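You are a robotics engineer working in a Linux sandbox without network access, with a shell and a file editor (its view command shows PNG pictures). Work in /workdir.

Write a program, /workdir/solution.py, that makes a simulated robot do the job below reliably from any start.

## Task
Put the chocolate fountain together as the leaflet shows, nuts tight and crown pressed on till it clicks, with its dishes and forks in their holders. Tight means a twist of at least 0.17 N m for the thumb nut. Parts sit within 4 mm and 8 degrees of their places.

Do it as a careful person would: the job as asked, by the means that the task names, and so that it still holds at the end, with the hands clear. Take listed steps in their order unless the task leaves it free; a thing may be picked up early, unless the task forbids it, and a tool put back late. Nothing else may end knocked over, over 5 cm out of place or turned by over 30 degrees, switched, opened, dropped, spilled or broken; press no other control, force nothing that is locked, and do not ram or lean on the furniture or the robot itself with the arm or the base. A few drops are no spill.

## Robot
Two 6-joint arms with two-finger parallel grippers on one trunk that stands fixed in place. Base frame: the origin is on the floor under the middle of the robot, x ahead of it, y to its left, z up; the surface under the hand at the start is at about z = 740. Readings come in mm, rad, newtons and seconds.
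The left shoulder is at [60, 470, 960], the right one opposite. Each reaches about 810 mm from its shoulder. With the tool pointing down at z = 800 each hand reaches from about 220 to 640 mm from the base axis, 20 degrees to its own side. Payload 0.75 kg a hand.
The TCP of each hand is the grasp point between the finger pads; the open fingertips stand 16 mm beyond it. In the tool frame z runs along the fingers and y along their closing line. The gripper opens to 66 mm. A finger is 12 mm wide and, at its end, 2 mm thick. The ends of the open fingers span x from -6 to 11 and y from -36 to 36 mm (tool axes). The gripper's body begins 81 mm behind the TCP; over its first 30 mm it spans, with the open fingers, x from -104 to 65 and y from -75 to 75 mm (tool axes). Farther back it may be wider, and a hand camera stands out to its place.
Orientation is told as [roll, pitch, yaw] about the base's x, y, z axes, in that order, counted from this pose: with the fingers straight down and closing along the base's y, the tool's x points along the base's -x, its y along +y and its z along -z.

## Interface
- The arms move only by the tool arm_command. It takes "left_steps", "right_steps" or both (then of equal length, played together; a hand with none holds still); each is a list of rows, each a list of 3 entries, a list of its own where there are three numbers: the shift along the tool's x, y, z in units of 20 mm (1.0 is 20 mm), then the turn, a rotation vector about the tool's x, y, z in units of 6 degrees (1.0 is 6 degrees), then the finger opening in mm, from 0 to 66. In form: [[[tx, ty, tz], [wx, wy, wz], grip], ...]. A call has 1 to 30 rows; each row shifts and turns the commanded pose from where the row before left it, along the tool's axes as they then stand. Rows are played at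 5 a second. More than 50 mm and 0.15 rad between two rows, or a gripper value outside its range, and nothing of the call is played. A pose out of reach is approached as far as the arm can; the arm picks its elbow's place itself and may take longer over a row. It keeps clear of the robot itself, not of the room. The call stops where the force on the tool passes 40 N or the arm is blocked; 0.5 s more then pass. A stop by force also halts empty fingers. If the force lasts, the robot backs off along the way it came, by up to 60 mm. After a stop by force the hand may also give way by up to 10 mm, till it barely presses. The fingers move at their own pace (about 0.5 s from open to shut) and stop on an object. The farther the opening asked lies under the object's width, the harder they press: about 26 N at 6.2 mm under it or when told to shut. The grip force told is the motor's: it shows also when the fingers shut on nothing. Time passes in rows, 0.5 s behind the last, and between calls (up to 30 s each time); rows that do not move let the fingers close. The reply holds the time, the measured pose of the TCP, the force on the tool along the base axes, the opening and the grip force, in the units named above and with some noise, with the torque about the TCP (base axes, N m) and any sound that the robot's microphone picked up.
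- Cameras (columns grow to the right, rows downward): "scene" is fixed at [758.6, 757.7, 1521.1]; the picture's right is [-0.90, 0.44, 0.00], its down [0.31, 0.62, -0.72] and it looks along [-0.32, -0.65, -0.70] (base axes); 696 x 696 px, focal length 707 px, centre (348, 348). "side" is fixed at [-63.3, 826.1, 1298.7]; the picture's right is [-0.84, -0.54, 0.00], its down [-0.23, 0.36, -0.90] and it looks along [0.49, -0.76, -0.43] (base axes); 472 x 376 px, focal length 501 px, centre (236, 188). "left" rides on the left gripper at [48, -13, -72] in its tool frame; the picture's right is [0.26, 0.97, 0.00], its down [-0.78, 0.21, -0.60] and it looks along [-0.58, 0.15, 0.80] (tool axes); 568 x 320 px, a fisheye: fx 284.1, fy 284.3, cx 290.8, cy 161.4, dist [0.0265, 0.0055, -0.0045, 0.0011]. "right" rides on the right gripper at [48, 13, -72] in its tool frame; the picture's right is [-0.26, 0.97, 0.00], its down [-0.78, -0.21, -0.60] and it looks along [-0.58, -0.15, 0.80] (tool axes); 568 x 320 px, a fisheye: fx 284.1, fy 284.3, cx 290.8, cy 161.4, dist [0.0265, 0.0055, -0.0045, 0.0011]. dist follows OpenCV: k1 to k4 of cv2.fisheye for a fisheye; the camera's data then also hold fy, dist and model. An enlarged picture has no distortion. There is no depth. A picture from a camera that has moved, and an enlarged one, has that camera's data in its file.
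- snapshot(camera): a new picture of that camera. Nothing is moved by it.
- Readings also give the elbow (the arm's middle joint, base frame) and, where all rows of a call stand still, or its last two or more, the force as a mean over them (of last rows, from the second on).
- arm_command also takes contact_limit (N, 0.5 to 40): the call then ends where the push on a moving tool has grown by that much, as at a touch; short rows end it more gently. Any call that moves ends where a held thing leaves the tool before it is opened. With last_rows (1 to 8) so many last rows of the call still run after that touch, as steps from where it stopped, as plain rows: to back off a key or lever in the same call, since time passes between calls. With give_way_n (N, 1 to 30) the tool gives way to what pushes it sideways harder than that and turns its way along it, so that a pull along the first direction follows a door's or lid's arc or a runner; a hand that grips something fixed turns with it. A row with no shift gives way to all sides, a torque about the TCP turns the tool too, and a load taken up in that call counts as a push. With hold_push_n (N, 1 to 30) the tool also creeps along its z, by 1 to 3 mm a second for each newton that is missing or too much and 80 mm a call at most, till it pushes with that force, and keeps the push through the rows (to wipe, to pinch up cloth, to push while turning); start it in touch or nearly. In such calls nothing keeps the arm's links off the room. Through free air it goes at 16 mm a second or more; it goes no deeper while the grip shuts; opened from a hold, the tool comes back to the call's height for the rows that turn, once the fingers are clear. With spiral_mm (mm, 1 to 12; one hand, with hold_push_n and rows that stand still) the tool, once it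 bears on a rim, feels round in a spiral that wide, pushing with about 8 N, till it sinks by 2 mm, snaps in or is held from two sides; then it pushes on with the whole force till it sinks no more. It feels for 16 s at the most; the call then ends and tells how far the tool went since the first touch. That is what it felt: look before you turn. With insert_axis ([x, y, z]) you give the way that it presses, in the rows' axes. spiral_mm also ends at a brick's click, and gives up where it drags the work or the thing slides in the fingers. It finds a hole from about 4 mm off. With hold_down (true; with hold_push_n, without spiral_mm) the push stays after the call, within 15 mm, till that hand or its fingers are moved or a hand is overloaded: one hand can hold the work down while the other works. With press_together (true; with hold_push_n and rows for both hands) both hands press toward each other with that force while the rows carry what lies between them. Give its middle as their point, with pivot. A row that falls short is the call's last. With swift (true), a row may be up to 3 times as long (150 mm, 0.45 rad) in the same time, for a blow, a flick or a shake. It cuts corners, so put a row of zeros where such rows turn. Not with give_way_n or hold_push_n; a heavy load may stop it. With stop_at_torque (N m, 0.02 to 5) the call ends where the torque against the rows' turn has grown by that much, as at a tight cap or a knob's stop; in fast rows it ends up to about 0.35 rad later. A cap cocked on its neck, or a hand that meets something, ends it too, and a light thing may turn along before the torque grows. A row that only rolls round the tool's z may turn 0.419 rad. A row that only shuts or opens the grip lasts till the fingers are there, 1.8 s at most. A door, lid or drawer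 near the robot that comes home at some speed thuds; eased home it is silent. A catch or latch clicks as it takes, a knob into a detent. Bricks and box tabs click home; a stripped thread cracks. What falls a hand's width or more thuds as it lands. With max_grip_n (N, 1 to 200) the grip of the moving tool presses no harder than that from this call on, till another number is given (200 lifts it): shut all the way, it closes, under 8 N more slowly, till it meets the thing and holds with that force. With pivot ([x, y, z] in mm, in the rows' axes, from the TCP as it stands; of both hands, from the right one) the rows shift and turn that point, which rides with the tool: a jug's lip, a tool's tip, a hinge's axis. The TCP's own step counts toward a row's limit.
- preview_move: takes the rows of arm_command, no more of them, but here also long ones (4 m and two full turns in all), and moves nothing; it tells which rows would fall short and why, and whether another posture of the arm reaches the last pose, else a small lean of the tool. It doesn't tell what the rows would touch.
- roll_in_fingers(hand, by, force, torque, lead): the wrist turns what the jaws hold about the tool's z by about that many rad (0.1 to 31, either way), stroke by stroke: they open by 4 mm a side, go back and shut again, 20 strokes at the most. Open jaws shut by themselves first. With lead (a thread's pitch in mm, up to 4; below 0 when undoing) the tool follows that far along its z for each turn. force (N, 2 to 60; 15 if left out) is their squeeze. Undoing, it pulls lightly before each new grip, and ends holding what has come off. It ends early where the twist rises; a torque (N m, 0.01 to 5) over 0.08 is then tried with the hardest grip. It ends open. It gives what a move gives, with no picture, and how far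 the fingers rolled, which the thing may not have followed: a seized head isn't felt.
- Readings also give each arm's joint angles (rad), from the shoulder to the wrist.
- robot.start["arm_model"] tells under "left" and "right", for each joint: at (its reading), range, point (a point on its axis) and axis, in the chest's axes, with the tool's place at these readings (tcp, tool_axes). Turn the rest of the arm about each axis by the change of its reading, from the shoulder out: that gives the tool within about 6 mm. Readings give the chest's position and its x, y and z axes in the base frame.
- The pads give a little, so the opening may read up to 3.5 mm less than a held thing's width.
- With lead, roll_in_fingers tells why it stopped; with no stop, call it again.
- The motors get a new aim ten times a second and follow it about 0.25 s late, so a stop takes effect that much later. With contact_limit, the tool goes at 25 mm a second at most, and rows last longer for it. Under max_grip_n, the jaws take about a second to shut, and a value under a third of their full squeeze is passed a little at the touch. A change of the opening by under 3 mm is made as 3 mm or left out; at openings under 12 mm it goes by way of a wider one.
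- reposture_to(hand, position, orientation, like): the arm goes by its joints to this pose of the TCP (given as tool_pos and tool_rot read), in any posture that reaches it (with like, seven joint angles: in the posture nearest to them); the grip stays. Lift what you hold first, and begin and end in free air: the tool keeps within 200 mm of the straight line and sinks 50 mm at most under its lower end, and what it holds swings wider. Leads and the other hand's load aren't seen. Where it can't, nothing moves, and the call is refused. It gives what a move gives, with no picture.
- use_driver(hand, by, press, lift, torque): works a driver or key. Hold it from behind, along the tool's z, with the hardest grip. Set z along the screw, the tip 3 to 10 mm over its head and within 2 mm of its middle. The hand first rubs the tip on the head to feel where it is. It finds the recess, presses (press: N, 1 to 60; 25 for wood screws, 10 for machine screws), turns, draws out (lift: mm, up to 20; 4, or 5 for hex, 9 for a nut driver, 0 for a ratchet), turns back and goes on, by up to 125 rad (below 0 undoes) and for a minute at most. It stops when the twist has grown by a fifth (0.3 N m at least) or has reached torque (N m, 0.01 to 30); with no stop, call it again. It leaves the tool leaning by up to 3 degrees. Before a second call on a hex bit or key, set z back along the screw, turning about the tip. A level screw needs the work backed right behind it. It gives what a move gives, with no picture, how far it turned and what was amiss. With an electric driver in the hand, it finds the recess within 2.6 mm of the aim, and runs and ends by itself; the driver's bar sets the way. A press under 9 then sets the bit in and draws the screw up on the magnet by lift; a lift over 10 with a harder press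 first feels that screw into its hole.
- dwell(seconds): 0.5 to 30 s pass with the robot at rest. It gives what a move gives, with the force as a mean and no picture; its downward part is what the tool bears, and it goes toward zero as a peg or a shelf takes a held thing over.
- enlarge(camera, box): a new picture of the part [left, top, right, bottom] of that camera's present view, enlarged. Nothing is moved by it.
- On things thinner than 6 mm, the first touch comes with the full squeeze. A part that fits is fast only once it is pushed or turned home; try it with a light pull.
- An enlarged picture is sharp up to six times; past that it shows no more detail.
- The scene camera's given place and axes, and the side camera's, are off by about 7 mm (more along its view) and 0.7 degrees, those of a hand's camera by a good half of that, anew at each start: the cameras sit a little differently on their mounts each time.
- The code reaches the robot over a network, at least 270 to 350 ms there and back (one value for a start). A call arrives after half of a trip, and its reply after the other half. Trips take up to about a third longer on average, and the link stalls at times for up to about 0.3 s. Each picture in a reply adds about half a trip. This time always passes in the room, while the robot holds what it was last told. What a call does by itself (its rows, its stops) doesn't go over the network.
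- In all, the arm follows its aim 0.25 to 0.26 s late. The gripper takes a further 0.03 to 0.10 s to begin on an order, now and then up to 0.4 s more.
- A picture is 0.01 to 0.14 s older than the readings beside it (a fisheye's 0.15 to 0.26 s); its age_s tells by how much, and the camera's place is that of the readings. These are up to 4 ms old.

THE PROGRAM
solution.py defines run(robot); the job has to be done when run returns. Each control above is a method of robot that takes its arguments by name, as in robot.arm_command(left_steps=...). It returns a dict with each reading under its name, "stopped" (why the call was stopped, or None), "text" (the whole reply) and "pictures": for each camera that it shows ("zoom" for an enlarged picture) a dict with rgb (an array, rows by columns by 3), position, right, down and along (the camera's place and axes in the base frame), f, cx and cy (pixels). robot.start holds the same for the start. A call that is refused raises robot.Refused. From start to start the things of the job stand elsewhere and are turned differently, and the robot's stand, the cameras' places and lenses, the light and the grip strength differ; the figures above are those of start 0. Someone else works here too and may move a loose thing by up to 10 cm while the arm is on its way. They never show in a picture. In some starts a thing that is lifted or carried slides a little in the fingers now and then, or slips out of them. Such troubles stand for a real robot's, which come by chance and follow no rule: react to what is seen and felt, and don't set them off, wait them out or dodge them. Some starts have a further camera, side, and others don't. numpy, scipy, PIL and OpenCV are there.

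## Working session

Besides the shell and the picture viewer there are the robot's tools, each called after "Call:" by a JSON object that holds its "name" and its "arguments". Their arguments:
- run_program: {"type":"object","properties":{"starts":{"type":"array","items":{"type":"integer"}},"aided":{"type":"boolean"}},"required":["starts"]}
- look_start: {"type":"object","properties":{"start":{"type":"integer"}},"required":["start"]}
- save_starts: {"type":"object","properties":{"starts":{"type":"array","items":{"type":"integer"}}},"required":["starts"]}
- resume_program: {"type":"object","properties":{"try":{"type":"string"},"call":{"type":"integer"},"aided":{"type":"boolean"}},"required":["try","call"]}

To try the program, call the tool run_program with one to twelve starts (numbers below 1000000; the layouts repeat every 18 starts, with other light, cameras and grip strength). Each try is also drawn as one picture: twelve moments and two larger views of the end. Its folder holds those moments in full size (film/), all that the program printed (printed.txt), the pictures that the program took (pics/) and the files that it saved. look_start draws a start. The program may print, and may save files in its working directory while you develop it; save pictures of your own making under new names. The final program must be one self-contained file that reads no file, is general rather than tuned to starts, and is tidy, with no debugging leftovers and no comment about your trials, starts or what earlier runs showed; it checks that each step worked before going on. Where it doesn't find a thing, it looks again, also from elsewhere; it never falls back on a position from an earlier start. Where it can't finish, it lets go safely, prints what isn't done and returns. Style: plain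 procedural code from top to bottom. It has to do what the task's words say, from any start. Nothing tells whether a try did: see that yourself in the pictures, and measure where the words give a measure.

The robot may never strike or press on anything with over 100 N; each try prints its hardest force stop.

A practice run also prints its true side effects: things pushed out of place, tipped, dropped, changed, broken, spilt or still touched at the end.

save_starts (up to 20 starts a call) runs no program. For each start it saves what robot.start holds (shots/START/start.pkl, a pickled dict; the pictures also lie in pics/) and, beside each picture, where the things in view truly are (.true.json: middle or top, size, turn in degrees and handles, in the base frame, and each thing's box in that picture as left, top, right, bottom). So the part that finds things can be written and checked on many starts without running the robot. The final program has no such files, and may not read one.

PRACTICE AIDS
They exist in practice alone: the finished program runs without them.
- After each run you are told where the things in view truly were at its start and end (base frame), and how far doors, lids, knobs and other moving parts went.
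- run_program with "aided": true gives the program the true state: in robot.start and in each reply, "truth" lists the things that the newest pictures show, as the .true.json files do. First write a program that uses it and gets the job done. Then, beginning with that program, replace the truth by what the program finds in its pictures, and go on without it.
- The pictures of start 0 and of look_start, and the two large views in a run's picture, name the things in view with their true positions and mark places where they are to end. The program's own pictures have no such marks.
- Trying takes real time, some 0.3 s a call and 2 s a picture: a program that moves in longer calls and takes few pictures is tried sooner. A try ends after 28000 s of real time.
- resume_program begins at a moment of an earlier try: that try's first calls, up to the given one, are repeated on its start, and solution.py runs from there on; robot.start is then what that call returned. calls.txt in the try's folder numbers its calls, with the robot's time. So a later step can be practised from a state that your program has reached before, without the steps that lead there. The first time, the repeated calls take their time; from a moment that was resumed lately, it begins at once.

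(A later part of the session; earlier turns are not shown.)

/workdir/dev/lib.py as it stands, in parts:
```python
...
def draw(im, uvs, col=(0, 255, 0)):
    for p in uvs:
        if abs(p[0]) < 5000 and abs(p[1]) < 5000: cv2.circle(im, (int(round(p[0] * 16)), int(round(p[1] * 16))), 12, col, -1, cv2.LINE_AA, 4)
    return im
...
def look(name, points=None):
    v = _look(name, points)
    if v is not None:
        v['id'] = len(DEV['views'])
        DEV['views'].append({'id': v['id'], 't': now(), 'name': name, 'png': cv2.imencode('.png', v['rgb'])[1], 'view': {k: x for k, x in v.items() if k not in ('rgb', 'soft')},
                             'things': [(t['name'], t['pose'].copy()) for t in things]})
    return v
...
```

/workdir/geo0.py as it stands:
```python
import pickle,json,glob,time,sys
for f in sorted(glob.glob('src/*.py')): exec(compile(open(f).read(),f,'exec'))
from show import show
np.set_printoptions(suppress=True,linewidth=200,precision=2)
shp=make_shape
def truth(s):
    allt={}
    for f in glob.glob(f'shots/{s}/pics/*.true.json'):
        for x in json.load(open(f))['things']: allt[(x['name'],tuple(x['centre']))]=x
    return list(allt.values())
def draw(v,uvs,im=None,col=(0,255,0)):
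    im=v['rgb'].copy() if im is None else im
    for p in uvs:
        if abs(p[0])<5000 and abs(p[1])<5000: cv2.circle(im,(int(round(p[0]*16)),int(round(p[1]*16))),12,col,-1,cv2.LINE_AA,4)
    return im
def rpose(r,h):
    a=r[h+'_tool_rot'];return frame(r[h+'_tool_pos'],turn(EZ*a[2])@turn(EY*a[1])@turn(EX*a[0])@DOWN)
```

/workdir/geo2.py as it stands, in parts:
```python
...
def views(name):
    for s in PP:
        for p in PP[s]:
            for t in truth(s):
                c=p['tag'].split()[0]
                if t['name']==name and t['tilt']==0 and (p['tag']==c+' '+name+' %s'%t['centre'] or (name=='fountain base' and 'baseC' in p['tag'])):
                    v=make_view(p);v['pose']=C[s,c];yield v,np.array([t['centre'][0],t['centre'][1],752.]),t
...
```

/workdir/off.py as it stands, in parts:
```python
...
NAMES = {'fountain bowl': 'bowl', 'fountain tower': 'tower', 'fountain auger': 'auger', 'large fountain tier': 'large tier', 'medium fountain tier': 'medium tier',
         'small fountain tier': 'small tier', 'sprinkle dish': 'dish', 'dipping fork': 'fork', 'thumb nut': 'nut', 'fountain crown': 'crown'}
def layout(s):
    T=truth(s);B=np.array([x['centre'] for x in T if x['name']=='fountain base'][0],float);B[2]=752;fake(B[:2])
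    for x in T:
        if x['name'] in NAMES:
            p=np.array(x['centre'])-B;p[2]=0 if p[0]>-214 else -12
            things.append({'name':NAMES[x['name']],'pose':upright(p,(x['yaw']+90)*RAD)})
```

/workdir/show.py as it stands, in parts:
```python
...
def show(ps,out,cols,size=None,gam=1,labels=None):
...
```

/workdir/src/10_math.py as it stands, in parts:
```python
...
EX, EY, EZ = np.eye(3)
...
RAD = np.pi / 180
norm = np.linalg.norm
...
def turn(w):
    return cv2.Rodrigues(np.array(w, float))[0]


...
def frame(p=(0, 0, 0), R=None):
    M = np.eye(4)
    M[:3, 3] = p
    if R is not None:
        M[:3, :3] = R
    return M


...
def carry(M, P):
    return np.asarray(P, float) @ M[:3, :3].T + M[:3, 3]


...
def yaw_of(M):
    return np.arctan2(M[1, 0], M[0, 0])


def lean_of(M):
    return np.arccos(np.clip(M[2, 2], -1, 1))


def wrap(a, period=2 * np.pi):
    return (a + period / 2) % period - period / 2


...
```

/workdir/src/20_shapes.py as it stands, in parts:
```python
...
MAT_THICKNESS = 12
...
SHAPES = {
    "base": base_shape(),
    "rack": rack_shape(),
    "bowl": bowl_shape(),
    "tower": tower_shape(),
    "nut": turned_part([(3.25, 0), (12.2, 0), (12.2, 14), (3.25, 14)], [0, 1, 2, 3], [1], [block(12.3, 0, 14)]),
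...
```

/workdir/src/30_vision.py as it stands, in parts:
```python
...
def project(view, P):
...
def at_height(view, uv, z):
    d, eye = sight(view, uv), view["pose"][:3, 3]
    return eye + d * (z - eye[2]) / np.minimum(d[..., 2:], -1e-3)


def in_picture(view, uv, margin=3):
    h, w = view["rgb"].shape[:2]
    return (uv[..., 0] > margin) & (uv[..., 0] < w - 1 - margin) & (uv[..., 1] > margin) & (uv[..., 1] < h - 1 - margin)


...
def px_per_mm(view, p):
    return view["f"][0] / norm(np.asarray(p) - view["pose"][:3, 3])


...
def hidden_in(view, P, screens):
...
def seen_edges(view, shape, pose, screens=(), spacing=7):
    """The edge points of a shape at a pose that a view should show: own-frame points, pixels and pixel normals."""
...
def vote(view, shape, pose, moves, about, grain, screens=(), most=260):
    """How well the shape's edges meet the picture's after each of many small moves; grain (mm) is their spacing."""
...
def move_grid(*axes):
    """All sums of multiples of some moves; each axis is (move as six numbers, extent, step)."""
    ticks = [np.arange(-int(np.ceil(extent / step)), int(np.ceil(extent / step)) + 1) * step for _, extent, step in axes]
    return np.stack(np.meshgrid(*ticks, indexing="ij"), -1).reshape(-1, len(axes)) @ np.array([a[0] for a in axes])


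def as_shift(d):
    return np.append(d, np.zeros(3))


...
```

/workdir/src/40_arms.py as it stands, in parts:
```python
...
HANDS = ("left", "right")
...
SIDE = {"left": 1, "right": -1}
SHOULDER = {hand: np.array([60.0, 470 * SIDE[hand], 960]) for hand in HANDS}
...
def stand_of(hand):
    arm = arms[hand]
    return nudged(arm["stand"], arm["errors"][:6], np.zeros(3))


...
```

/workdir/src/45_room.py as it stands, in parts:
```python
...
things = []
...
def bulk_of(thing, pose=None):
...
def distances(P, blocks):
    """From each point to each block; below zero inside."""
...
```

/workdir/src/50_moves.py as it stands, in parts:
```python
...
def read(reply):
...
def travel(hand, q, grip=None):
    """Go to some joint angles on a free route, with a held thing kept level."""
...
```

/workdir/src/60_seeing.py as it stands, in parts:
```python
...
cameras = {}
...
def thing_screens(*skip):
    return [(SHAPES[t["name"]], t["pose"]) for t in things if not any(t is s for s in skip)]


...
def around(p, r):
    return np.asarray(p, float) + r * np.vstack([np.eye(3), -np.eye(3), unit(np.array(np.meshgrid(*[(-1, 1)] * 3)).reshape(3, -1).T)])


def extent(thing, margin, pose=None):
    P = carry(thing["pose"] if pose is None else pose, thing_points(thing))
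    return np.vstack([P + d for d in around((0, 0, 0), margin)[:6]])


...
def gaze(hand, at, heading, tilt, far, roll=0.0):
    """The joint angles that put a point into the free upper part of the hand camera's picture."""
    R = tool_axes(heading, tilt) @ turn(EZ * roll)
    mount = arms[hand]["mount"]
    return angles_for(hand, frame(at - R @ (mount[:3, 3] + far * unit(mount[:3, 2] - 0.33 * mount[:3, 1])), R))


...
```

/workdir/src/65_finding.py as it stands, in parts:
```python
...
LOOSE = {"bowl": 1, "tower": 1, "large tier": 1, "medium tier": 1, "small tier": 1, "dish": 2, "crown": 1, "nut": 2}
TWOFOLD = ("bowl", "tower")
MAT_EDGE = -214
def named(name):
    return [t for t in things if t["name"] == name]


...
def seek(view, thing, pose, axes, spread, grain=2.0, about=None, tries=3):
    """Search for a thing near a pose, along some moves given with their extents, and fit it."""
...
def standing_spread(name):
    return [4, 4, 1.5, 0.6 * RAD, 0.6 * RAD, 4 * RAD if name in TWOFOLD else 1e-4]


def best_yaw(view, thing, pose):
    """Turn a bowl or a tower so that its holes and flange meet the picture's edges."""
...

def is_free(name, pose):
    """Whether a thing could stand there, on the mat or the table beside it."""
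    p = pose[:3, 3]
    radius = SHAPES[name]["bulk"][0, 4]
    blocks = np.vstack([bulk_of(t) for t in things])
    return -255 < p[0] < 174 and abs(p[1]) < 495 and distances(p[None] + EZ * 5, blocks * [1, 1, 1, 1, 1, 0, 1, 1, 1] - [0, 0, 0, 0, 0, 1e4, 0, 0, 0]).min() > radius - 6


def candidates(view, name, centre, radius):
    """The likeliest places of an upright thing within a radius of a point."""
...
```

Call:
{"name": "run_program", "arguments": {"starts": [1,3,6,8,9,11,12,13,17]}}

```text
start 1: the program ran to its end; ended at 121 s after 53 calls; force stops 0; side effects: none; picture: runs/012_start1/film.png
truly, at the start (base frame, mm): fountain bowl middle [519.0, 358.0, 770.0], turned 175.0 degrees; fountain tower middle [375.0, 370.0, 837.0], turned -90.0 degrees; fountain auger middle [660.0, -30.0, 845.0], turned -90.0 degrees; large fountain tier middle [595.0, -280.0, 769.0], turned -90.0 degrees; medium fountain tier middle [497.0, -414.0, 769.0], turned 6.0 degrees; small fountain tier middle [379.0, -240.0, 769.0], turned -156.0 degrees; sprinkle dish middle [376.0, -20.0, 770.0], turned -155.0 degrees; sprinkle dish middle [350.0, -130.0, 770.0], turned -90.0 degrees; dipping fork middle [659.0, 208.0, 831.0], turned -90.0 degrees; dipping fork middle [660.0, 150.0, 831.0], turned -90.0 degrees; dipping fork middle [659.0, 88.0, 831.0], turned -90.0 degrees; dipping fork middle [659.0, 28.0, 831.0], turned -90.0 degrees; thumb nut middle [316.0, 263.0, 759.0], turned 61.0 degrees; thumb nut middle [362.0, 258.0, 759.0], turned -2.0 degrees; fountain crown middle [341.0, 186.0, 775.0], turned -103.0 degrees; fountain base middle [515.0, 30.0, 798.0], turned -90.0 degrees
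truly, at the end (base frame, mm): fountain bowl middle [519.0, 358.0, 770.0], turned 175.0 degrees; fountain tower middle [375.0, 370.0, 837.0], turned -90.0 degrees; fountain auger middle [660.0, -30.0, 845.0], turned -90.0 degrees; large fountain tier middle [595.0, -280.0, 769.0], turned -90.0 degrees; medium fountain tier middle [497.0, -414.0, 769.0], turned 6.0 degrees; small fountain tier middle [379.0, -240.0, 769.0], turned -156.0 degrees; sprinkle dish middle [376.0, -20.0, 770.0], turned -155.0 degrees; sprinkle dish middle [350.0, -130.0, 770.0], turned -90.0 degrees; dipping fork middle [659.0, 208.0, 831.0], turned -90.0 degrees; dipping fork middle [660.0, 150.0, 831.0], turned -90.0 degrees; dipping fork middle [659.0, 88.0, 831.0], turned -90.0 degrees; dipping fork middle [659.0, 28.0, 831.0], turned -90.0 degrees; thumb nut middle [316.0, 263.0, 759.0], turned 61.0 degrees; thumb nut middle [362.0, 258.0, 759.0], turned -2.0 degrees; fountain crown middle [341.0, 186.0, 775.0], turned -103.0 degrees

start 3: the program ran to its end; ended at 125 s after 54 calls; force stops 0; side effects: none; picture: runs/012_start3/film.png
truly, at the start (base frame, mm): fountain bowl middle [576.0, 366.0, 770.0], turned -54.0 degrees; fountain tower middle [375.0, 370.0, 837.0], turned -90.0 degrees; fountain auger middle [660.0, -30.0, 845.0], turned -90.0 degrees; large fountain tier middle [595.0, -280.0, 769.0], turned -90.0 degrees; medium fountain tier middle [439.0, -399.0, 769.0], turned 95.0 degrees; small fountain tier middle [333.0, -230.0, 769.0], turned -116.0 degrees; sprinkle dish middle [329.0, -20.0, 770.0], turned 61.0 degrees; sprinkle dish middle [438.0, -261.0, 770.0], turned 157.0 degrees; dipping fork middle [659.0, 208.0, 831.0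], turned -90.0 degrees; dipping fork middle [660.0, 150.0, 831.0], turned -90.0 degrees; dipping fork middle [659.0, 88.0, 831.0], turned -90.0 degrees; dipping fork middle [659.0, 28.0, 831.0], turned -90.0 degrees; thumb nut middle [330.0, 251.0, 759.0], turned -36.0 degrees; thumb nut middle [395.0, 148.0, 759.0], turned -136.0 degrees; fountain crown middle [315.0, 62.0, 775.0], turned 47.0 degrees; fountain base middle [515.0, 30.0, 798.0], turned -90.0 degrees
truly, at the end (base frame, mm): fountain bowl middle [576.0, 366.0, 770.0], turned -54.0 degrees; fountain tower middle [375.0, 370.0, 837.0], turned -90.0 degrees; fountain auger middle [660.0, -30.0, 845.0], turned -90.0 degrees; large fountain tier middle [595.0, -280.0, 769.0], turned -90.0 degrees; medium fountain tier middle [439.0, -399.0, 769.0], turned 95.0 degrees; small fountain tier middle [333.0, -230.0, 769.0], turned -116.0 degrees; sprinkle dish middle [329.0, -20.0, 770.0], turned 61.0 degrees; sprinkle dish middle [438.0, -261.0, 770.0], turned 157.0 degrees; dipping fork middle [659.0, 208.0, 831.0], turned -90.0 degrees; dipping fork middle [660.0, 150.0, 831.0], turned -90.0 degrees; dipping fork middle [659.0, 88.0, 831.0], turned -90.0 degrees; dipping fork middle [659.0, 28.0, 831.0], turned -90.0 degrees; thumb nut middle [330.0, 251.0, 759.0], turned -36.0 degrees; thumb nut middle [395.0, 148.0, 759.0], turned -136.0 degrees; fountain crown middle [315.0, 62.0, 775.0], turned 47.0 degrees

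start 6: the program ran to its end; ended at 124 s after 54 calls; force stops 0; side effects: none; picture: runs/012_start6/film.png
truly, at the start (base frame, mm): fountain bowl middle [617.0, 356.0, 770.0], turned 12.0 degrees; fountain tower middle [422.0, 369.0, 837.0], turned 116.0 degrees; fountain auger middle [660.0, -30.0, 845.0], turned -90.0 degrees; large fountain tier middle [595.0, -280.0, 769.0], turned -90.0 degrees; medium fountain tier middle [433.0, -364.0, 769.0], turned -19.0 degrees; small fountain tier middle [439.0, -231.0, 769.0], turned 73.0 degrees; sprinkle dish middle [368.0, -37.0, 770.0], turned -18.0 degrees; sprinkle dish middle [386.0, 121.0, 770.0], turned 172.0 degrees; dipping fork middle [659.0, 208.0, 831.0], turned -90.0 degrees; dipping fork middle [661.0, 153.0, 831.0], turned -90.0 degrees; dipping fork middle [659.0, 88.0, 831.0], turned -90.0 degrees; dipping fork middle [659.0, 28.0, 831.0], turned -90.0 degrees; thumb nut middle [290.0, 123.0, 753.0], turned -14.0 degrees; thumb nut middle [305.0, 385.0, 759.0], turned 42.0 degrees; fountain crown middle [339.0, 207.0, 775.0], turned -133.0 degrees; fountain base middle [515.0, 30.0, 798.0], turned -90.0 degrees
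truly, at the end (base frame, mm): fountain bowl middle [617.0, 356.0, 770.0], turned 12.0 degrees; fountain tower middle [422.0, 369.0, 837.0], turned 116.0 degrees; fountain auger middle [660.0, -30.0, 845.0], turned -90.0 degrees; large fountain tier middle [595.0, -280.0, 769.0], turned -90.0 degrees; medium fountain tier middle [433.0, -364.0, 769.0], turned -19.0 degrees; small fountain tier middle [439.0, -231.0, 769.0], turned 73.0 degrees; sprinkle dish middle [368.0, -37.0, 770.0], turned -18.0 degrees; sprinkle dish middle [386.0, 121.0, 770.0], turned 172.0 degrees; dipping fork middle [659.0, 208.0, 831.0], turned -90.0 degrees; dipping fork middle [661.0, 153.0, 831.0], turned -90.0 degrees; dipping fork middle [659.0, 88.0, 831.0], turned -90.0 degrees; dipping fork middle [659.0, 28.0, 831.0], turned -90.0 degrees; thumb nut middle [290.0, 123.0, 753.0], turned -14.0 degrees; thumb nut middle [305.0, 385.0, 759.0], turned 42.0 degrees; fountain crown middle [339.0, 207.0, 775.0], turned -133.0 degrees

start 8: the program ran to its end; ended at 120 s after 54 calls; force stops 0; side effects: none; picture: runs/012_start8/film.png
truly, at the start (base frame, mm): fountain bowl middle [597.0, 358.0, 770.0], turned -69.0 degrees; fountain tower middle [395.0, 392.0, 837.0], turned -99.0 degrees; fountain auger middle [660.0, -30.0, 845.0], turned -90.0 degrees; large fountain tier middle [617.0, -256.0, 769.0], turned -90.0 degrees; medium fountain tier middle [443.0, -448.0, 769.0], turned -12.0 degrees; small fountain tier middle [354.0, -165.0, 769.0], turned -6.0 degrees; sprinkle dish middle [380.0, -48.0, 770.0], turned 150.0 degrees; sprinkle dish middle [310.0, -277.0, 770.0], turned 118.0 degrees; dipping fork middle [658.0, 208.0, 831.0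], turned -90.0 degrees; dipping fork middle [660.0, 153.0, 831.0], turned -90.0 degrees; dipping fork middle [658.0, 88.0, 831.0], turned -90.0 degrees; dipping fork middle [658.0, 28.0, 831.0], turned -90.0 degrees; thumb nut middle [284.0, 252.0, 753.0], turned -86.0 degrees; thumb nut middle [309.0, 318.0, 759.0], turned -10.0 degrees; fountain crown middle [372.0, 191.0, 775.0], turned 21.0 degrees; fountain base middle [515.0, 30.0, 798.0], turned -90.0 degrees
truly, at the end (base frame, mm): fountain bowl middle [597.0, 358.0, 770.0], turned -69.0 degrees; fountain tower middle [395.0, 392.0, 837.0], turned -99.0 degrees; fountain auger middle [660.0, -30.0, 845.0], turned -90.0 degrees; large fountain tier middle [617.0, -256.0, 769.0], turned -90.0 degrees; medium fountain tier middle [443.0, -448.0, 769.0], turned -12.0 degrees; small fountain tier middle [354.0, -165.0, 769.0], turned -6.0 degrees; sprinkle dish middle [380.0, -48.0, 770.0], turned 150.0 degrees; sprinkle dish middle [310.0, -277.0, 770.0], turned 118.0 degrees; dipping fork middle [658.0, 208.0, 831.0], turned -90.0 degrees; dipping fork middle [660.0, 153.0, 831.0], turned -90.0 degrees; dipping fork middle [658.0, 88.0, 831.0], turned -90.0 degrees; dipping fork middle [658.0, 28.0, 831.0], turned -90.0 degrees; thumb nut middle [284.0, 252.0, 753.0], turned -86.0 degrees; thumb nut middle [309.0, 318.0, 759.0], turned -10.0 degrees; fountain crown middle [372.0, 191.0, 775.0], turned 21.0 degrees

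start 9: the program ran to its end; ended at 122 s after 53 calls; force stops 0; side effects: none; picture: runs/012_start9/film.png
truly, at the start (base frame, mm): fountain bowl middle [611.0, 352.0, 770.0], turned 69.0 degrees; fountain tower middle [378.0, 246.0, 837.0], turned -27.0 degrees; fountain auger middle [660.0, -80.0, 845.0], turned -90.0 degrees; large fountain tier middle [572.0, -307.0, 769.0], turned -95.0 degrees; medium fountain tier middle [535.0, -490.0, 769.0], turned -61.0 degrees; small fountain tier middle [340.0, -289.0, 769.0], turned -142.0 degrees; sprinkle dish middle [333.0, -76.0, 770.0], turned 77.0 degrees; sprinkle dish middle [445.0, -354.0, 770.0], turned -150.0 degrees; dipping fork middle [658.0, 158.0, 831.0], turned -90.0 degrees; dipping fork middle [660.0, 103.0, 831.0], turned -90.0 degrees; dipping fork middle [658.0, 38.0, 831.0], turned -90.0 degrees; dipping fork middle [658.0, -22.0, 831.0], turned -90.0 degrees; thumb nut middle [287.0, 120.0, 752.0], turned 88.0 degrees; thumb nut middle [344.0, 358.0, 759.0], turned -7.0 degrees; fountain crown middle [320.0, -1.0, 775.0], turned -108.0 degrees; fountain base middle [515.0, -20.0, 798.0], turned -90.0 degrees
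truly, at the end (base frame, mm): fountain bowl middle [611.0, 352.0, 770.0], turned 69.0 degrees; fountain tower middle [378.0, 246.0, 837.0], turned -27.0 degrees; fountain auger middle [660.0, -80.0, 845.0], turned -90.0 degrees; large fountain tier middle [572.0, -307.0, 769.0], turned -95.0 degrees; medium fountain tier middle [535.0, -490.0, 769.0], turned -61.0 degrees; small fountain tier middle [340.0, -289.0, 769.0], turned -142.0 degrees; sprinkle dish middle [333.0, -76.0, 770.0], turned 77.0 degrees; sprinkle dish middle [445.0, -354.0, 770.0], turned -150.0 degrees; dipping fork middle [658.0, 158.0, 831.0], turned -90.0 degrees; dipping fork middle [660.0, 103.0, 831.0], turned -90.0 degrees; dipping fork middle [658.0, 38.0, 831.0], turned -90.0 degrees; dipping fork middle [658.0, -22.0, 831.0], turned -90.0 degrees; thumb nut middle [287.0, 120.0, 752.0], turned 88.0 degrees; thumb nut middle [344.0, 358.0, 759.0], turned -7.0 degrees; fountain crown middle [320.0, -1.0, 775.0], turned -108.0 degrees

start 11: the program ran to its end; ended at 120 s after 54 calls; force stops 0; side effects: none; picture: runs/012_start11/film.png
truly, at the start (base frame, mm): fountain bowl middle [565.0, 392.0, 770.0], turned -111.0 degrees; fountain tower middle [375.0, 370.0, 837.0], turned -90.0 degrees; fountain auger middle [660.0, -30.0, 845.0], turned -90.0 degrees; large fountain tier middle [595.0, -280.0, 769.0], turned -90.0 degrees; medium fountain tier middle [526.0, -426.0, 769.0], turned 97.0 degrees; small fountain tier middle [425.0, -245.0, 769.0], turned -90.0 degrees; sprinkle dish middle [349.0, -76.0, 770.0], turned -139.0 degrees; sprinkle dish middle [370.0, -329.0, 770.0], turned 0.0 degrees; dipping fork middle [659.0, 208.0,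 831.0], turned -90.0 degrees; dipping fork middle [660.0, 150.0, 831.0], turned -90.0 degrees; dipping fork middle [659.0, 88.0, 831.0], turned -90.0 degrees; dipping fork middle [659.0, 28.0, 831.0], turned -90.0 degrees; thumb nut middle [399.0, 35.0, 759.0], turned 18.0 degrees; thumb nut middle [279.0, 160.0, 753.0], turned -90.0 degrees; fountain crown middle [302.0, -214.0, 775.0], turned 168.0 degrees; fountain base middle [515.0, 30.0, 798.0], turned -90.0 degrees
truly, at the end (base frame, mm): fountain bowl middle [565.0, 392.0, 770.0], turned -111.0 degrees; fountain tower middle [375.0, 370.0, 837.0], turned -90.0 degrees; fountain auger middle [660.0, -30.0, 845.0], turned -90.0 degrees; large fountain tier middle [595.0, -280.0, 769.0], turned -90.0 degrees; medium fountain tier middle [526.0, -426.0, 769.0], turned 97.0 degrees; small fountain tier middle [425.0, -245.0, 769.0], turned -90.0 degrees; sprinkle dish middle [349.0, -76.0, 770.0], turned -139.0 degrees; sprinkle dish middle [370.0, -329.0, 770.0], turned 0.0 degrees; dipping fork middle [659.0, 208.0, 831.0], turned -90.0 degrees; dipping fork middle [660.0, 150.0, 831.0], turned -90.0 degrees; dipping fork middle [659.0, 88.0, 831.0], turned -90.0 degrees; dipping fork middle [659.0, 28.0, 831.0], turned -90.0 degrees; thumb nut middle [399.0, 35.0, 759.0], turned 18.0 degrees; thumb nut middle [279.0, 160.0, 753.0], turned -90.0 degrees; fountain crown middle [302.0, -214.0, 775.0], turned 168.0 degrees

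start 12: the program ran to its end; ended at 123 s after 53 calls; force stops 0; side effects: none; picture: runs/012_start12/film.png
truly, at the start (base frame, mm): fountain bowl middle [570.0, 408.0, 770.0], turned -10.0 degrees; fountain tower middle [344.0, 346.0, 837.0], turned -123.0 degrees; fountain auger middle [660.0, -30.0, 845.0], turned -90.0 degrees; large fountain tier middle [595.0, -280.0, 769.0], turned -90.0 degrees; medium fountain tier middle [476.0, -456.0, 769.0], turned 66.0 degrees; small fountain tier middle [444.0, -304.0, 769.0], turned 159.0 degrees; sprinkle dish middle [352.0, -335.0, 770.0], turned -7.0 degrees; sprinkle dish middle [330.0, 58.0, 770.0], turned -41.0 degrees; dipping fork middle [659.0, 208.0, 831.0], turned -90.0 degrees; dipping fork middle [661.0, 153.0, 831.0], turned -90.0 degrees; dipping fork middle [659.0, 88.0, 831.0], turned -90.0 degrees; dipping fork middle [659.0, 28.0, 831.0], turned -90.0 degrees; thumb nut middle [330.0, 191.0, 759.0], turned -47.0 degrees; thumb nut middle [389.0, -184.0, 759.0], turned -6.0 degrees; fountain crown middle [328.0, -198.0, 775.0], turned 112.0 degrees; fountain base middle [515.0, 30.0, 798.0], turned -90.0 degrees
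truly, at the end (base frame, mm): fountain bowl middle [570.0, 408.0, 770.0], turned -10.0 degrees; fountain tower middle [344.0, 346.0, 837.0], turned -123.0 degrees; fountain auger middle [660.0, -30.0, 845.0], turned -90.0 degrees; large fountain tier middle [595.0, -280.0, 769.0], turned -90.0 degrees; medium fountain tier middle [476.0, -456.0, 769.0], turned 66.0 degrees; small fountain tier middle [444.0, -304.0, 769.0], turned 159.0 degrees; sprinkle dish middle [352.0, -335.0, 770.0], turned -7.0 degrees; sprinkle dish middle [330.0, 58.0, 770.0], turned -41.0 degrees; dipping fork middle [659.0, 208.0, 831.0], turned -90.0 degrees; dipping fork middle [661.0, 153.0, 831.0], turned -90.0 degrees; dipping fork middle [659.0, 88.0, 831.0], turned -90.0 degrees; dipping fork middle [659.0, 28.0, 831.0], turned -90.0 degrees; thumb nut middle [330.0, 191.0, 759.0], turned -47.0 degrees; thumb nut middle [389.0, -184.0, 759.0], turned -6.0 degrees; fountain crown middle [328.0, -198.0, 775.0], turned 112.0 degrees

start 13: the program ran to its end; ended at 120 s after 53 calls; force stops 0; side effects: none; picture: runs/012_start13/film.png
truly, at the start (base frame, mm): fountain bowl middle [541.0, 401.0, 770.0], turned -169.0 degrees; fountain tower middle [375.0, 370.0, 837.0], turned -90.0 degrees; fountain auger middle [660.0, -30.0, 845.0], turned -90.0 degrees; large fountain tier middle [579.0, -246.0, 769.0], turned -177.0 degrees; medium fountain tier middle [423.0, -418.0, 769.0], turned -126.0 degrees; small fountain tier middle [403.0, -239.0, 769.0], turned 33.0 degrees; sprinkle dish middle [368.0, 252.0, 770.0], turned -14.0 degrees; sprinkle dish middle [371.0, -70.0, 770.0], turned -131.0 degrees; dipping fork middle [659.0, 208.0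, 831.0], turned -90.0 degrees; dipping fork middle [660.0, 150.0, 831.0], turned -90.0 degrees; dipping fork middle [659.0, 88.0, 831.0], turned -90.0 degrees; dipping fork middle [659.0, 28.0, 831.0], turned -90.0 degrees; thumb nut middle [280.0, -40.0, 752.0], turned 92.0 degrees; thumb nut middle [440.0, 262.0, 759.0], turned 171.0 degrees; fountain crown middle [305.0, 21.0, 775.0], turned -156.0 degrees; fountain base middle [515.0, 30.0, 798.0], turned -90.0 degrees
truly, at the end (base frame, mm): fountain bowl middle [541.0, 401.0, 770.0], turned -169.0 degrees; fountain tower middle [375.0, 370.0, 837.0], turned -90.0 degrees; fountain auger middle [660.0, -30.0, 845.0], turned -90.0 degrees; large fountain tier middle [579.0, -246.0, 769.0], turned -177.0 degrees; medium fountain tier middle [423.0, -418.0, 769.0], turned -126.0 degrees; small fountain tier middle [403.0, -239.0, 769.0], turned 33.0 degrees; sprinkle dish middle [368.0, 252.0, 770.0], turned -14.0 degrees; sprinkle dish middle [371.0, -70.0, 770.0], turned -131.0 degrees; dipping fork middle [659.0, 208.0, 831.0], turned -90.0 degrees; dipping fork middle [660.0, 150.0, 831.0], turned -90.0 degrees; dipping fork middle [659.0, 88.0, 831.0], turned -90.0 degrees; dipping fork middle [659.0, 28.0, 831.0], turned -90.0 degrees; thumb nut middle [280.0, -40.0, 752.0], turned 92.0 degrees; thumb nut middle [440.0, 262.0, 759.0], turned 171.0 degrees; fountain crown middle [305.0, 21.0, 775.0], turned -156.0 degrees

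start 17: the program ran to its end; ended at 122 s after 54 calls; force stops 0; side effects: none; picture: runs/012_start17/film.png
truly, at the start (base frame, mm): fountain bowl middle [554.0, 344.0, 770.0], turned -180.0 degrees; fountain tower middle [375.0, 370.0, 837.0], turned -90.0 degrees; fountain auger middle [660.0, -30.0, 845.0], turned -90.0 degrees; large fountain tier middle [595.0, -280.0, 769.0], turned -90.0 degrees; medium fountain tier middle [478.0, -431.0, 769.0], turned 57.0 degrees; small fountain tier middle [330.0, -337.0, 769.0], turned -113.0 degrees; sprinkle dish middle [313.0, -54.0, 770.0], turned 154.0 degrees; sprinkle dish middle [354.0, 153.0, 770.0], turned 176.0 degrees; dipping fork middle [659.0, 208.0, 831.0], turned -90.0 degrees; dipping fork middle [660.0, 150.0, 831.0], turned -90.0 degrees; dipping fork middle [659.0, 88.0, 831.0], turned -90.0 degrees; dipping fork middle [659.0, 28.0, 831.0], turned -90.0 degrees; thumb nut middle [305.0, 419.0, 759.0], turned -36.0 degrees; thumb nut middle [357.0, -190.0, 759.0], turned -9.0 degrees; fountain crown middle [380.0, 246.0, 775.0], turned -1.0 degrees; fountain base middle [515.0, 30.0, 798.0], turned -90.0 degrees
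truly, at the end (base frame, mm): fountain bowl middle [554.0, 344.0, 770.0], turned -180.0 degrees; fountain tower middle [375.0, 370.0, 837.0], turned -90.0 degrees; fountain auger middle [660.0, -30.0, 845.0], turned -90.0 degrees; large fountain tier middle [595.0, -280.0, 769.0], turned -90.0 degrees; medium fountain tier middle [478.0, -431.0, 769.0], turned 57.0 degrees; small fountain tier middle [330.0, -337.0, 769.0], turned -113.0 degrees; sprinkle dish middle [313.0, -54.0, 770.0], turned 154.0 degrees; sprinkle dish middle [354.0, 153.0, 770.0], turned 176.0 degrees; dipping fork middle [659.0, 208.0, 831.0], turned -90.0 degrees; dipping fork middle [660.0, 150.0, 831.0], turned -90.0 degrees; dipping fork middle [659.0, 88.0, 831.0], turned -90.0 degrees; dipping fork middle [659.0, 28.0, 831.0], turned -90.0 degrees; thumb nut middle [305.0, 419.0, 759.0], turned -36.0 degrees; thumb nut middle [357.0, -190.0, 759.0], turned -9.0 degrees; fountain crown middle [380.0, 246.0, 775.0], turned -1.0 degrees
```

```bash
cd /workdir && cat runs/012_start*/printed.txt | head; cat >> off.py <<'EOF'
def load_views(run):
    out=[]
    for d in pickle.load(open(run+'/views.pkl','rb')):
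        rgb=cv2.imdecode(d['png'],-1);v=dict(d['view'],rgb=rgb,soft=16*np.sqrt(cv2.GaussianBlur(rgb.astype(np.float32),(0,0),0.9)+12),things=d['things'],t=d['t']);out.append(v)
    return out
def overlay(v,parts,screens=(),gam=.75):
    im=(255*(v['rgb']/255)**gam).astype(np.uint8)
    for k,(s,M) in enumerate(parts): draw(v,seen_edges(v,s,M,list(screens)+[p for i,p in enumerate(parts) if i!=k])[1],im)
    return im
EOF
cat > t6.py <<'EOF'
exec(open('off.py').read())
R=[]
for s in eval(sys.argv[1]):
    V=load_views('runs/012_start%d'%s);layout(s);T=[t for t in things if not t.get('landmark')]
    things[:]=[t for t in things if t.get('landmark') or t['name'] in('fork','auger')]
    nf=len(V)-12-(6 if any(v['name']=='side' for v in V) else 3)
    tiles=[(-40,320,215),(-40,-320,215),(-150,0,170)]
    W=[(v,tiles[k%3]) for k,v in enumerate(V[nf:-12])]+[(v,(x,y*SIDE[v['name']],170)) for v,(x,y) in zip(V[-12::2],((-160,70),(-150,330),(40,350))*2)]
    t0=time.time()
    for v,(x,y,r) in W:
        for n in LOOSE:
            for M in candidates(v,n,np.array([x,y,0.]),r):
                th={'name':n}
                if n=='tower': M=best_yaw(v,th,M)
                b=seek(v,th,M,[(as_shift(EX),2),(as_shift(EY),2)],standing_spread(n),tries=1)
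                d=[(norm(t['pose'][:2,3]-b['pose'][:2,3]),t['name']) for t in T];dm=min(d)
                R.append((s,v['id'],v['name'],n,b['found'],b['count'],dm[0],dm[1],b['pose']))
    print(s,time.time()-t0)
pickle.dump(R,open('det%s.pkl'%sys.argv[2],'wb'))
EOF
(python3 t6.py "[1,3,6,8,9]" a & python3 t6.py "[11,12,13,17]" b; wait) ; cat > t7.py <<'EOF'
import pickle,numpy as np
R=pickle.load(open('deta.pkl','rb'))+pickle.load(open('detb.pkl','rb'))
for n in dict.fromkeys(r[3] for r in R):
  for cams in (('scene',),('side',),('left','right')):
    X=[r for r in R if r[3]==n and r[2] in cams];tr=[r for r in X if r[7]==n and r[6]<8];fa=[r for r in X if not(r[7]==n and r[6]<8) and r[5]>15]
    print('%-11s %-5s true n%d'%(n,cams[0],len(tr)),np.percentile([r[4] for r in tr],[0,10,50,100]).round(2),'err %.1f'%np.percentile([r[6] for r in tr],90),'false',' '.join('%.2f/%d(%s%d)'%(r[4],r[5],r[7][:3],r[6]) for r in sorted(fa,key=lambda r:-r[4])[:5]))
EOF
python3 t7.py
```

```text
11 23.83743453025818
12 26.184356451034546
13 26.10339593887329
17 25.00851321220398
1 22.95116090774536
3 26.37738060951233
6 24.96379256248474
8 26.90622901916504
9 24.64310574531555
bowl        scene true n10 [0.24 0.65 0.79 0.87] err 1.1 false 0.30/44(tow68) 0.24/260(lar17) 0.24/260(tow51) 0.22/236(dis72) 0.22/255(lar57)
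bowl        side  true n9 [0.62 0.62 0.63 0.69] err 0.7 false 0.49/20(med77) 0.48/39(dis69) 0.40/167(bow77) 0.39/107(sma71) 0.37/36(med21)
bowl        left  true n14 [0.31 0.55 0.8  0.88] err 2.7 false 0.23/221(bow15) 0.23/61(dis49) 0.22/244(cro10) 0.22/247(bow11) 0.22/264(lar22)
tower       scene true n7 [0.75 0.77 0.82 0.84] err 0.4 false 0.51/163(tow21) 0.44/193(tow20) 0.43/32(tow148) 0.37/128(sma37) 0.36/187(tow17)
tower       side  true n9 [0.72 0.8  0.84 0.87] err 1.1 false 0.59/27(dis102) 0.57/25(dis107) 0.47/131(dis16) 0.44/32(dis58) 0.44/24(sma108)
tower       left  true n9 [0.54 0.55 0.66 0.75] err 2.1 false 0.57/17(nut11) 0.46/240(dis1) 0.45/245(sma14) 0.39/261(nut12) 0.37/29(med24)
large tier  scene true n9 [0.81 0.84 0.87 0.9 ] err 0.6 false 0.34/44(bow17) 0.32/140(dis1) 0.32/151(dis4) 0.32/153(dis3) 0.32/196(dis8)
large tier  side  true n9 [0.77 0.77 0.81 0.85] err 0.6 false 0.43/37(dis41) 0.38/116(dis1) 0.37/46(sma29) 0.36/142(dis4) 0.36/80(dis31)
large tier  left  true n9 [0.83 0.84 0.86 0.87] err 3.6 false 0.37/128(dis3) 0.36/76(med4) 0.35/21(dis27) 0.33/168(lar9) 0.33/164(dis0)
medium tier scene true n9 [0.74 0.74 0.81 0.83] err 1.0 false 0.43/73(dis8) 0.43/107(dis8) 0.43/101(dis8) 0.42/87(lar0) 0.42/86(dis13)
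medium tier side  true n8 [0.68 0.73 0.77 0.8 ] err 2.2 false 0.51/53(lar2) 0.50/30(sma14) 0.45/56(lar2) 0.45/59(dis22) 0.44/68(dis6)
medium tier left  true n18 [0.32 0.77 0.84 0.94] err 5.2 false 0.46/82(dis8) 0.46/35(dis28) 0.43/77(dis7) 0.43/89(dis7) 0.40/25(med50)
small tier  scene true n10 [0.69 0.73 0.79 0.83] err 1.0 false 0.53/72(dis13) 0.51/62(dis11) 0.50/79(dis11) 0.50/66(med1) 0.50/91(dis9)
small tier  side  true n9 [0.41 0.53 0.67 0.83] err 2.1 false 0.57/46(med5) 0.56/46(med3) 0.56/51(dis7) 0.56/46(med1) 0.55/47(med2)
small tier  left  true n14 [0.65 0.78 0.85 0.92] err 4.1 false 0.47/16(med60) 0.47/61(dis13) 0.46/75(dis10) 0.45/73(dis12) 0.44/67(dis10)
dish        scene true n26 [0.81 0.84 0.88 0.9 ] err 0.6 false 0.51/17(tow135) 0.49/67(tow14) 0.45/100(dis19) 0.42/69(lar4) 0.41/68(lar4)
dish        side  true n23 [0.62 0.64 0.68 0.91] err 2.8 false 0.55/44(lar6) 0.49/45(med11) 0.49/46(lar6) 0.49/46(lar6) 0.49/45(med12)
dish        left  true n31 [0.74 0.76 0.85 0.94] err 1.9 false 0.55/55(dis21) 0.51/90(lar2) 0.46/74(dis20) 0.45/80(dis18) 0.45/18(dis92)
crown       scene true n15 [0.69 0.71 0.74 0.77] err 0.7 false 0.63/42(dis7) 0.61/58(dis7) 0.60/44(lar3) 0.59/44(dis6) 0.59/52(dis7)
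crown       side  true n14 [0.64 0.78 0.81 0.85] err 1.2 false 0.93/28(dis2) 0.85/28(dis2) 0.84/32(dis1) 0.72/32(dis1) 0.60/30(lar3)
crown       left  true n15 [0.28 0.6  0.66 0.78] err 3.1 false 0.86/27(dis0) 0.83/46(dis2) 0.82/43(dis1) 0.81/36(dis3) 0.76/47(dis2)
nut         scene true n23 [0.33 0.76 0.84 0.91] err 0.7 false 0.72/36(dis24) 0.72/35(dis19) 0.70/40(dis24) 0.70/36(dis43) 0.67/38(dis17)
nut         side  true n19 [0.71 0.75 0.82 0.9 ] err 0.9 false 0.71/32(dis50) 0.70/34(dis46) 0.68/32(dis47) 0.68/32(dis50) 0.66/32(dis56)
nut         left  true n27 [0.37 0.42 0.7  0.85] err 4.3 false 0.65/35(dis17) 0.64/36(dis19) 0.63/42(dis11) 0.62/34(dis20) 0.62/23(dis27)
```

```bash
cd /workdir && python3 - <<'EOF'
s=open('/workdir/src/65_finding.py').read()
a=s.index('def is_free(')
s=s[:a]+'''def is_free(name, p):
    """Whether a thing could stand at a point, on the mat or the table beside it."""
    blocks = np.vstack([bulk_of(t) for t in things])
    blocks[:, 5] = -1e4
    return -250 < p[0] < 174 and abs(p[1]) < 495 and distances(np.array([[p[0], p[1], 3]]), blocks).min() > SHAPES[name]["bulk"][0, 4] - 6


def upright_fits(view, name, centre, radius):
    """Fits of an upright thing at its likeliest places within a radius of a point."""
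    shape, screens, places = SHAPES[name], thing_screens(), []
    tile = np.clip(0.08 * norm(view["pose"][:3, 3] - centre), 16, 48) // 4 * 4
    moves = move_grid((as_shift(EX), tile, 4), (as_shift(EY), tile, 4))
    for offset in move_grid((EX, radius - tile, 2 * tile), (EY, radius - tile, 2 * tile)):
        pose = frame((centre + offset) * [1, 1, 0])
        if -245 - tile < pose[0, 3] < 170 + tile and in_picture(view, project(view, carry(pose, shape["middle"])), -20):
            scores = vote(view, shape, pose, moves, pose[:3, 3], 4, screens, 120)
            places += [(scores[k], pose[:3, 3] + moves[k, :3]) for k in scores.argsort()[-4:]]
    kept, thing = [], {"name": name}
    for _, p in sorted(places, key=lambda place: -place[0]):
        if len(kept) < 3 + LOOSE[name] and all(norm(p - other) > 14 for other in kept) and is_free(name, p):
            kept.append(p)
    fits = [seek(view, thing, frame(p), [(as_shift(EX), 2), (as_shift(EY), 2)], standing_spread(name), tries=1) for p in kept]
    if name in TWOFOLD:
        fits = [seek(view, thing, best_yaw(view, thing, f["pose"]), [(as_shift(EX), 2), (as_shift(EY), 2)], standing_spread(name), tries=1)
                for f in sorted(fits, key=lambda f: -f["found"])[:2]]
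    return fits


def dark_spots(view, skip=None):
    """Pixels at the middles of the dark patches that are about as large as a nut and no part of a known thing."""
    light = cv2.GaussianBlur(view["rgb"], (0, 0), 1.0).max(2)
    dark = light < 0.5 * np.percentile(light, 70)
    rows, cols = np.nonzero(dark[::2, ::2])
    behind = at_height(view, 2 * np.column_stack([cols, rows]), -MAT_THICKNESS)
    own = np.zeros(dark[::2, ::2].shape, np.uint8)
    own[rows, cols] = (behind[:, 0] > -256) & ~hidden_in(view, behind, view["screens"] + thing_screens(skip))
    radius = max(1, int(px_per_mm(view, at_height(view, np.array(dark.shape[::-1]) / 2, 0))))
    own = cv2.morphologyEx(own, cv2.MORPH_OPEN, cv2.getStructuringElement(cv2.MORPH_ELLIPSE, (2 * radius + 1,) * 2))
    _, _, stats, middles = cv2.connectedComponentsWithStats(own)
    return [uv for uv, area in zip(2 * middles[1:], 4 * stats[1:, 4]) if 150 < area / px_per_mm(view, at_height(view, uv, 0)) ** 2 < 1000]


def nut_fit(view, nut, uv):
    """The best fit of a nut at a pixel: flat, leaning on the mat's edge, or standing on its rim."""
    x, middle = at_height(view, uv, 3)[0], SHAPES["nut"]["middle"]
    floors = [z for z, possible in ((0, x > MAT_EDGE - 8), (-MAT_THICKNESS, x < MAT_EDGE)) if possible]
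    ways = [(np.eye(3), z + 7, 1) for z in floors]
    ways += [(turn(EZ * yaw) @ turn(EY * 90 * RAD), z + 12.2, 10) for z in floors for yaw in np.arange(0, 180, 22.5) * RAD]
    ways += [(turn(-EY * lean * RAD), 1, 10) for lean in (25, 40, 55) if abs(x - MAT_EDGE + 9) < 12]
    fits = [seek(view, nut, frame(at_height(view, uv, z) - R @ middle, R), [(as_shift(EX), 4), (as_shift(EY), 4)],
                 [4, 4, 1.5] + [doubt * RAD] * 3, tries=1) for R, z, doubt in ways]
    return max(fits, key=lambda f: f["found"] + 0.06 * (lean_of(f["pose"]) < 10 * RAD))


def missing():
    return [name for name, count in LOOSE.items() if len(named(name)) < count]


def spot(view, centre, radius, least=0.66):
    """Add to the things those missing ones that a view shows clearly near a point."""
    for name in missing():
        if name == "nut":
            fits = [nut_fit(view, {"name": name}, uv) for uv in dark_spots(view)]
        else:
            fits = upright_fits(view, name, centre, radius)
        for best in sorted(fits, key=lambda f: -f["found"]):
            thing = {"name": name, "pose": best["pose"]}
            shown = in_picture(view, project(view, extent(thing, 0))).mean() > 0.7 and best["count"] > 20
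            if name in missing() and best["found"] > least and shown and is_free(name, carry(best["pose"], SHAPES[name]["middle"])):
                things.append(thing)


def vantages():
    """Views of the mat's parts with their middles and radii: from the fixed cameras, then from free hands."""
    corners = np.array([(a, b, 0) for a in (-1, 1) for b in (-1, 1)])
    for name in cameras:
        for x, y, radius in ((-40, 320, 215), (-40, -320, 215), (-150, 0, 170)) if cameras[name].get("known") else ():
            centre = np.array([x, y, 0.0])
            yield look(name, np.vstack([centre + radius * corners + EZ * z for z in (0, 60)])), centre, radius
    for x, y in ((-160, 70), (-150, 330), (40, 350)):
        for hand in HANDS:
            centre = np.array([x, y * SIDE[hand], 0.0])
            out = centre - carry(stand_of(hand), SHOULDER[hand])
            travel(hand, gaze(hand, centre, np.arctan2(out[1], out[0]), np.clip(norm(out[:2]) / 8 - 65, -15, 25) * RAD, 370))
            yield look(hand, around(centre, 170)), centre, 170


def survey():
    """Look about until all loose things are known."""
    seen = []
    for vantage in vantages() if missing() else ():
        if vantage[0] is not None:
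            seen.append(vantage)
            spot(*vantage)
        if not missing():
            return
    for vantage in seen:
        spot(*vantage, 0.55)
'''
open('/workdir/src/65_finding.py','w').write(s)
EOF
cat > t6.py <<'EOF'
exec(open('off.py').read())
for s in eval(sys.argv[1]):
    V=load_views('runs/012_start%d'%s);layout(s);T=[t for t in things if not t.get('landmark')];TT=truth(s)
    B=np.array([x['centre'] for x in TT if x['name']=='fountain base'][0],float);B[2]=752
    nf=len(V)-12-(6 if any(v['name']=='side' for v in V) else 3)
    tiles=[(-40,320,215),(-40,-320,215),(-150,0,170)]
    W=[(v,tiles[k%3]) for k,v in enumerate(V[nf:-12])]+[(v,(x,y*SIDE[v['name']],170)) for v,(x,y) in zip(V[-12::2],((-160,70),(-150,330),(40,350))*2)]
    for mode in (('scene','left','right'),('side','left','right'),('left','right')):
        things[:]=[t for t in things if t.get('landmark') or t['name'] in('fork','auger')]
        t0=time.time();o=''
        for least in (.66,.55):
          for v,(x,y,r) in W:
            if v['name'] not in mode or not missing(): continue
            n0=len(things);spot(v,np.array([x,y,0.]),r,least)
            for t in things[n0:]:
                c=carry(t['pose'],SHAPES[t['name']]['middle'])
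                d,x=min([(norm((np.array(x['centre'])-B-c)[:2]),i) for i,x in enumerate(TT) if NAMES.get(x['name'])==t['name']]);x=TT[x]
                dy=wrap(yaw_of(t['pose'])/RAD-x['yaw']-90,180) if t['name'] in TWOFOLD else 0
                if d>5 or abs(dy)>2 or least<.6 or v['name']!=mode[0] and mode[0]!='left' or lean_of(t['pose'])>.1: o+=' [%s %s%s d%.1f yaw%.1f lean%.0f]'%(t['name'],v['name'][:2],'*'*(least<.6),d,dy,lean_of(t['pose'])/RAD)
        print(s,mode[0],'%.0fs'%(time.time()-t0),'missing',missing(),o)
EOF
(python3 t6.py "[1,3,6,8,9]" >o1 & python3 t6.py "[11,12,13,17]" >o2; wait); cat o1 o2
```

```text
1 scene 14s missing []  [bowl sc d0.3 yaw84.6 lean0] [nut le d1.0 yaw0.0 lean0] [tower le d1.9 yaw0.1 lean0] [nut le d2.5 yaw0.0 lean0]
1 side 8s missing []  [dish le d1.2 yaw0.0 lean0] [bowl le d2.3 yaw0.5 lean0] [small tier ri d0.3 yaw0.0 lean0]
1 left 8s missing [] 
3 scene 5s missing [] 
3 side 9s missing []  [crown le d0.9 yaw0.0 lean0] [bowl le d1.0 yaw0.2 lean0] [small tier ri d0.2 yaw0.0 lean0]
3 left 11s missing ['bowl']  [nut le d217.8 yaw0.0 lean98]
6 scene 3s missing []  [nut sc d0.7 yaw0.0 lean41]
6 side 3s missing []  [nut si d0.9 yaw0.0 lean39]
6 left 8s missing []  [nut le d1.8 yaw0.0 lean40]
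8 scene 9s missing ['dish']  [nut sc d290.5 yaw0.0 lean87]
8 side 8s missing []  [bowl si d0.5 yaw3.9 lean0] [nut si d6.0 yaw0.0 lean80] [small tier ri d1.3 yaw0.0 lean0] [medium tier ri d2.1 yaw0.0 lean0] [dish ri d2.0 yaw0.0 lean0]
8 left 10s missing []  [nut ri d408.4 yaw0.0 lean85] [nut ri d342.8 yaw0.0 lean85]
9 scene 11s missing []  [nut sc d3.1 yaw0.0 lean80] [nut le d110.8 yaw0.0 lean85]
9 side 9s missing []  [nut si d0.6 yaw0.0 lean83] [dish le d0.8 yaw0.0 lean0] [crown le d0.9 yaw0.0 lean0] [medium tier ri d0.5 yaw0.0 lean0] [small tier ri d0.8 yaw0.0 lean0] [dish ri d0.5 yaw0.0 lean0]
9 left 18s missing ['tower']  [nut le d110.8 yaw0.0 lean85]
11 scene 4s missing []  [nut sc d0.2 yaw0.0 lean92]
11 side 6s missing []  [nut si d7.8 yaw0.0 lean97] [dish ri d4.1 yaw0.0 lean0]
11 left 13s missing []  [nut le d0.9 yaw0.0 lean90] [nut ri d210.2 yaw0.0 lean85] [tower le* d0.9 yaw0.0 lean0]
12 scene 16s missing ['tower']  [nut sc d117.1 yaw0.0 lean88]
12 side 6s missing []  [nut si d10.7 yaw0.0 lean91] [bowl le d0.7 yaw-0.3 lean0] [dish ri d1.1 yaw0.0 lean0]
12 left 17s missing ['tower', 'nut'] 
13 scene 4s missing []  [nut sc d0.4 yaw0.0 lean90]
13 side 13s missing ['large tier', 'crown']  [nut si d395.2 yaw0.0 lean91] [nut si d42.1 yaw0.0 lean90] [dish le d1.9 yaw0.0 lean0]
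13 left 15s missing []  [nut ri d0.1 yaw0.0 lean89] [tower le* d0.1 yaw0.1 lean0]
17 scene 7s missing []  [nut le d2.7 yaw0.0 lean0]
17 side 3s missing []  [nut si d176.4 yaw0.0 lean78]
17 left 17s missing ['nut']  [medium tier ri d6.5 yaw0.0 lean0] [large tier ri d6.8 yaw0.0 lean0] [small tier ri* d6.4 yaw0.0 lean0]
```

```bash
cd /workdir && cat > t8.py <<'EOF'
exec(open('off.py').read())
ims=[];labs=[];ims2=[];labs2=[]
for s in (3,8,9,11,12,13,17):
    V=load_views('runs/012_start%d'%s);layout(s);T=[t for t in things if t['name']=='nut'];TT=truth(s)
    nf=len(V)-12-(6 if any(v['name']=='side' for v in V) else 3)
    things[:]=[t for t in things if t['name']!='nut']
    for v in V[nf:-12]+V[-12::2]:
        for uv in dark_spots(v):
            b=nut_fit(v,{'name':'nut'},uv);c=carry(b['pose'],(0,0,7));d=min(norm(t['pose'][:2,3]-c[:2]) for t in T)
            if (d>5 and b['found']>.6 and is_free('nut',c)) or (d<12 and b['found']<.66):
                im=overlay(v,[(SHAPES['nut'],b['pose'])]);r=int(30*px_per_mm(v,c));ims.append(cv2.resize(cv2.getRectSubPix(im,(2*r,2*r),tuple(uv)),(160,160),interpolation=cv2.INTER_CUBIC));labs.append('%d %s %.2f d%.0f'%(s,v['name'][:2],b['found'],d))
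show(ims[:40],'pics/m1.png',10,None,1,labs[:40]);print(len(ims))
EOF
python3 t8.py
```

```text
33
```

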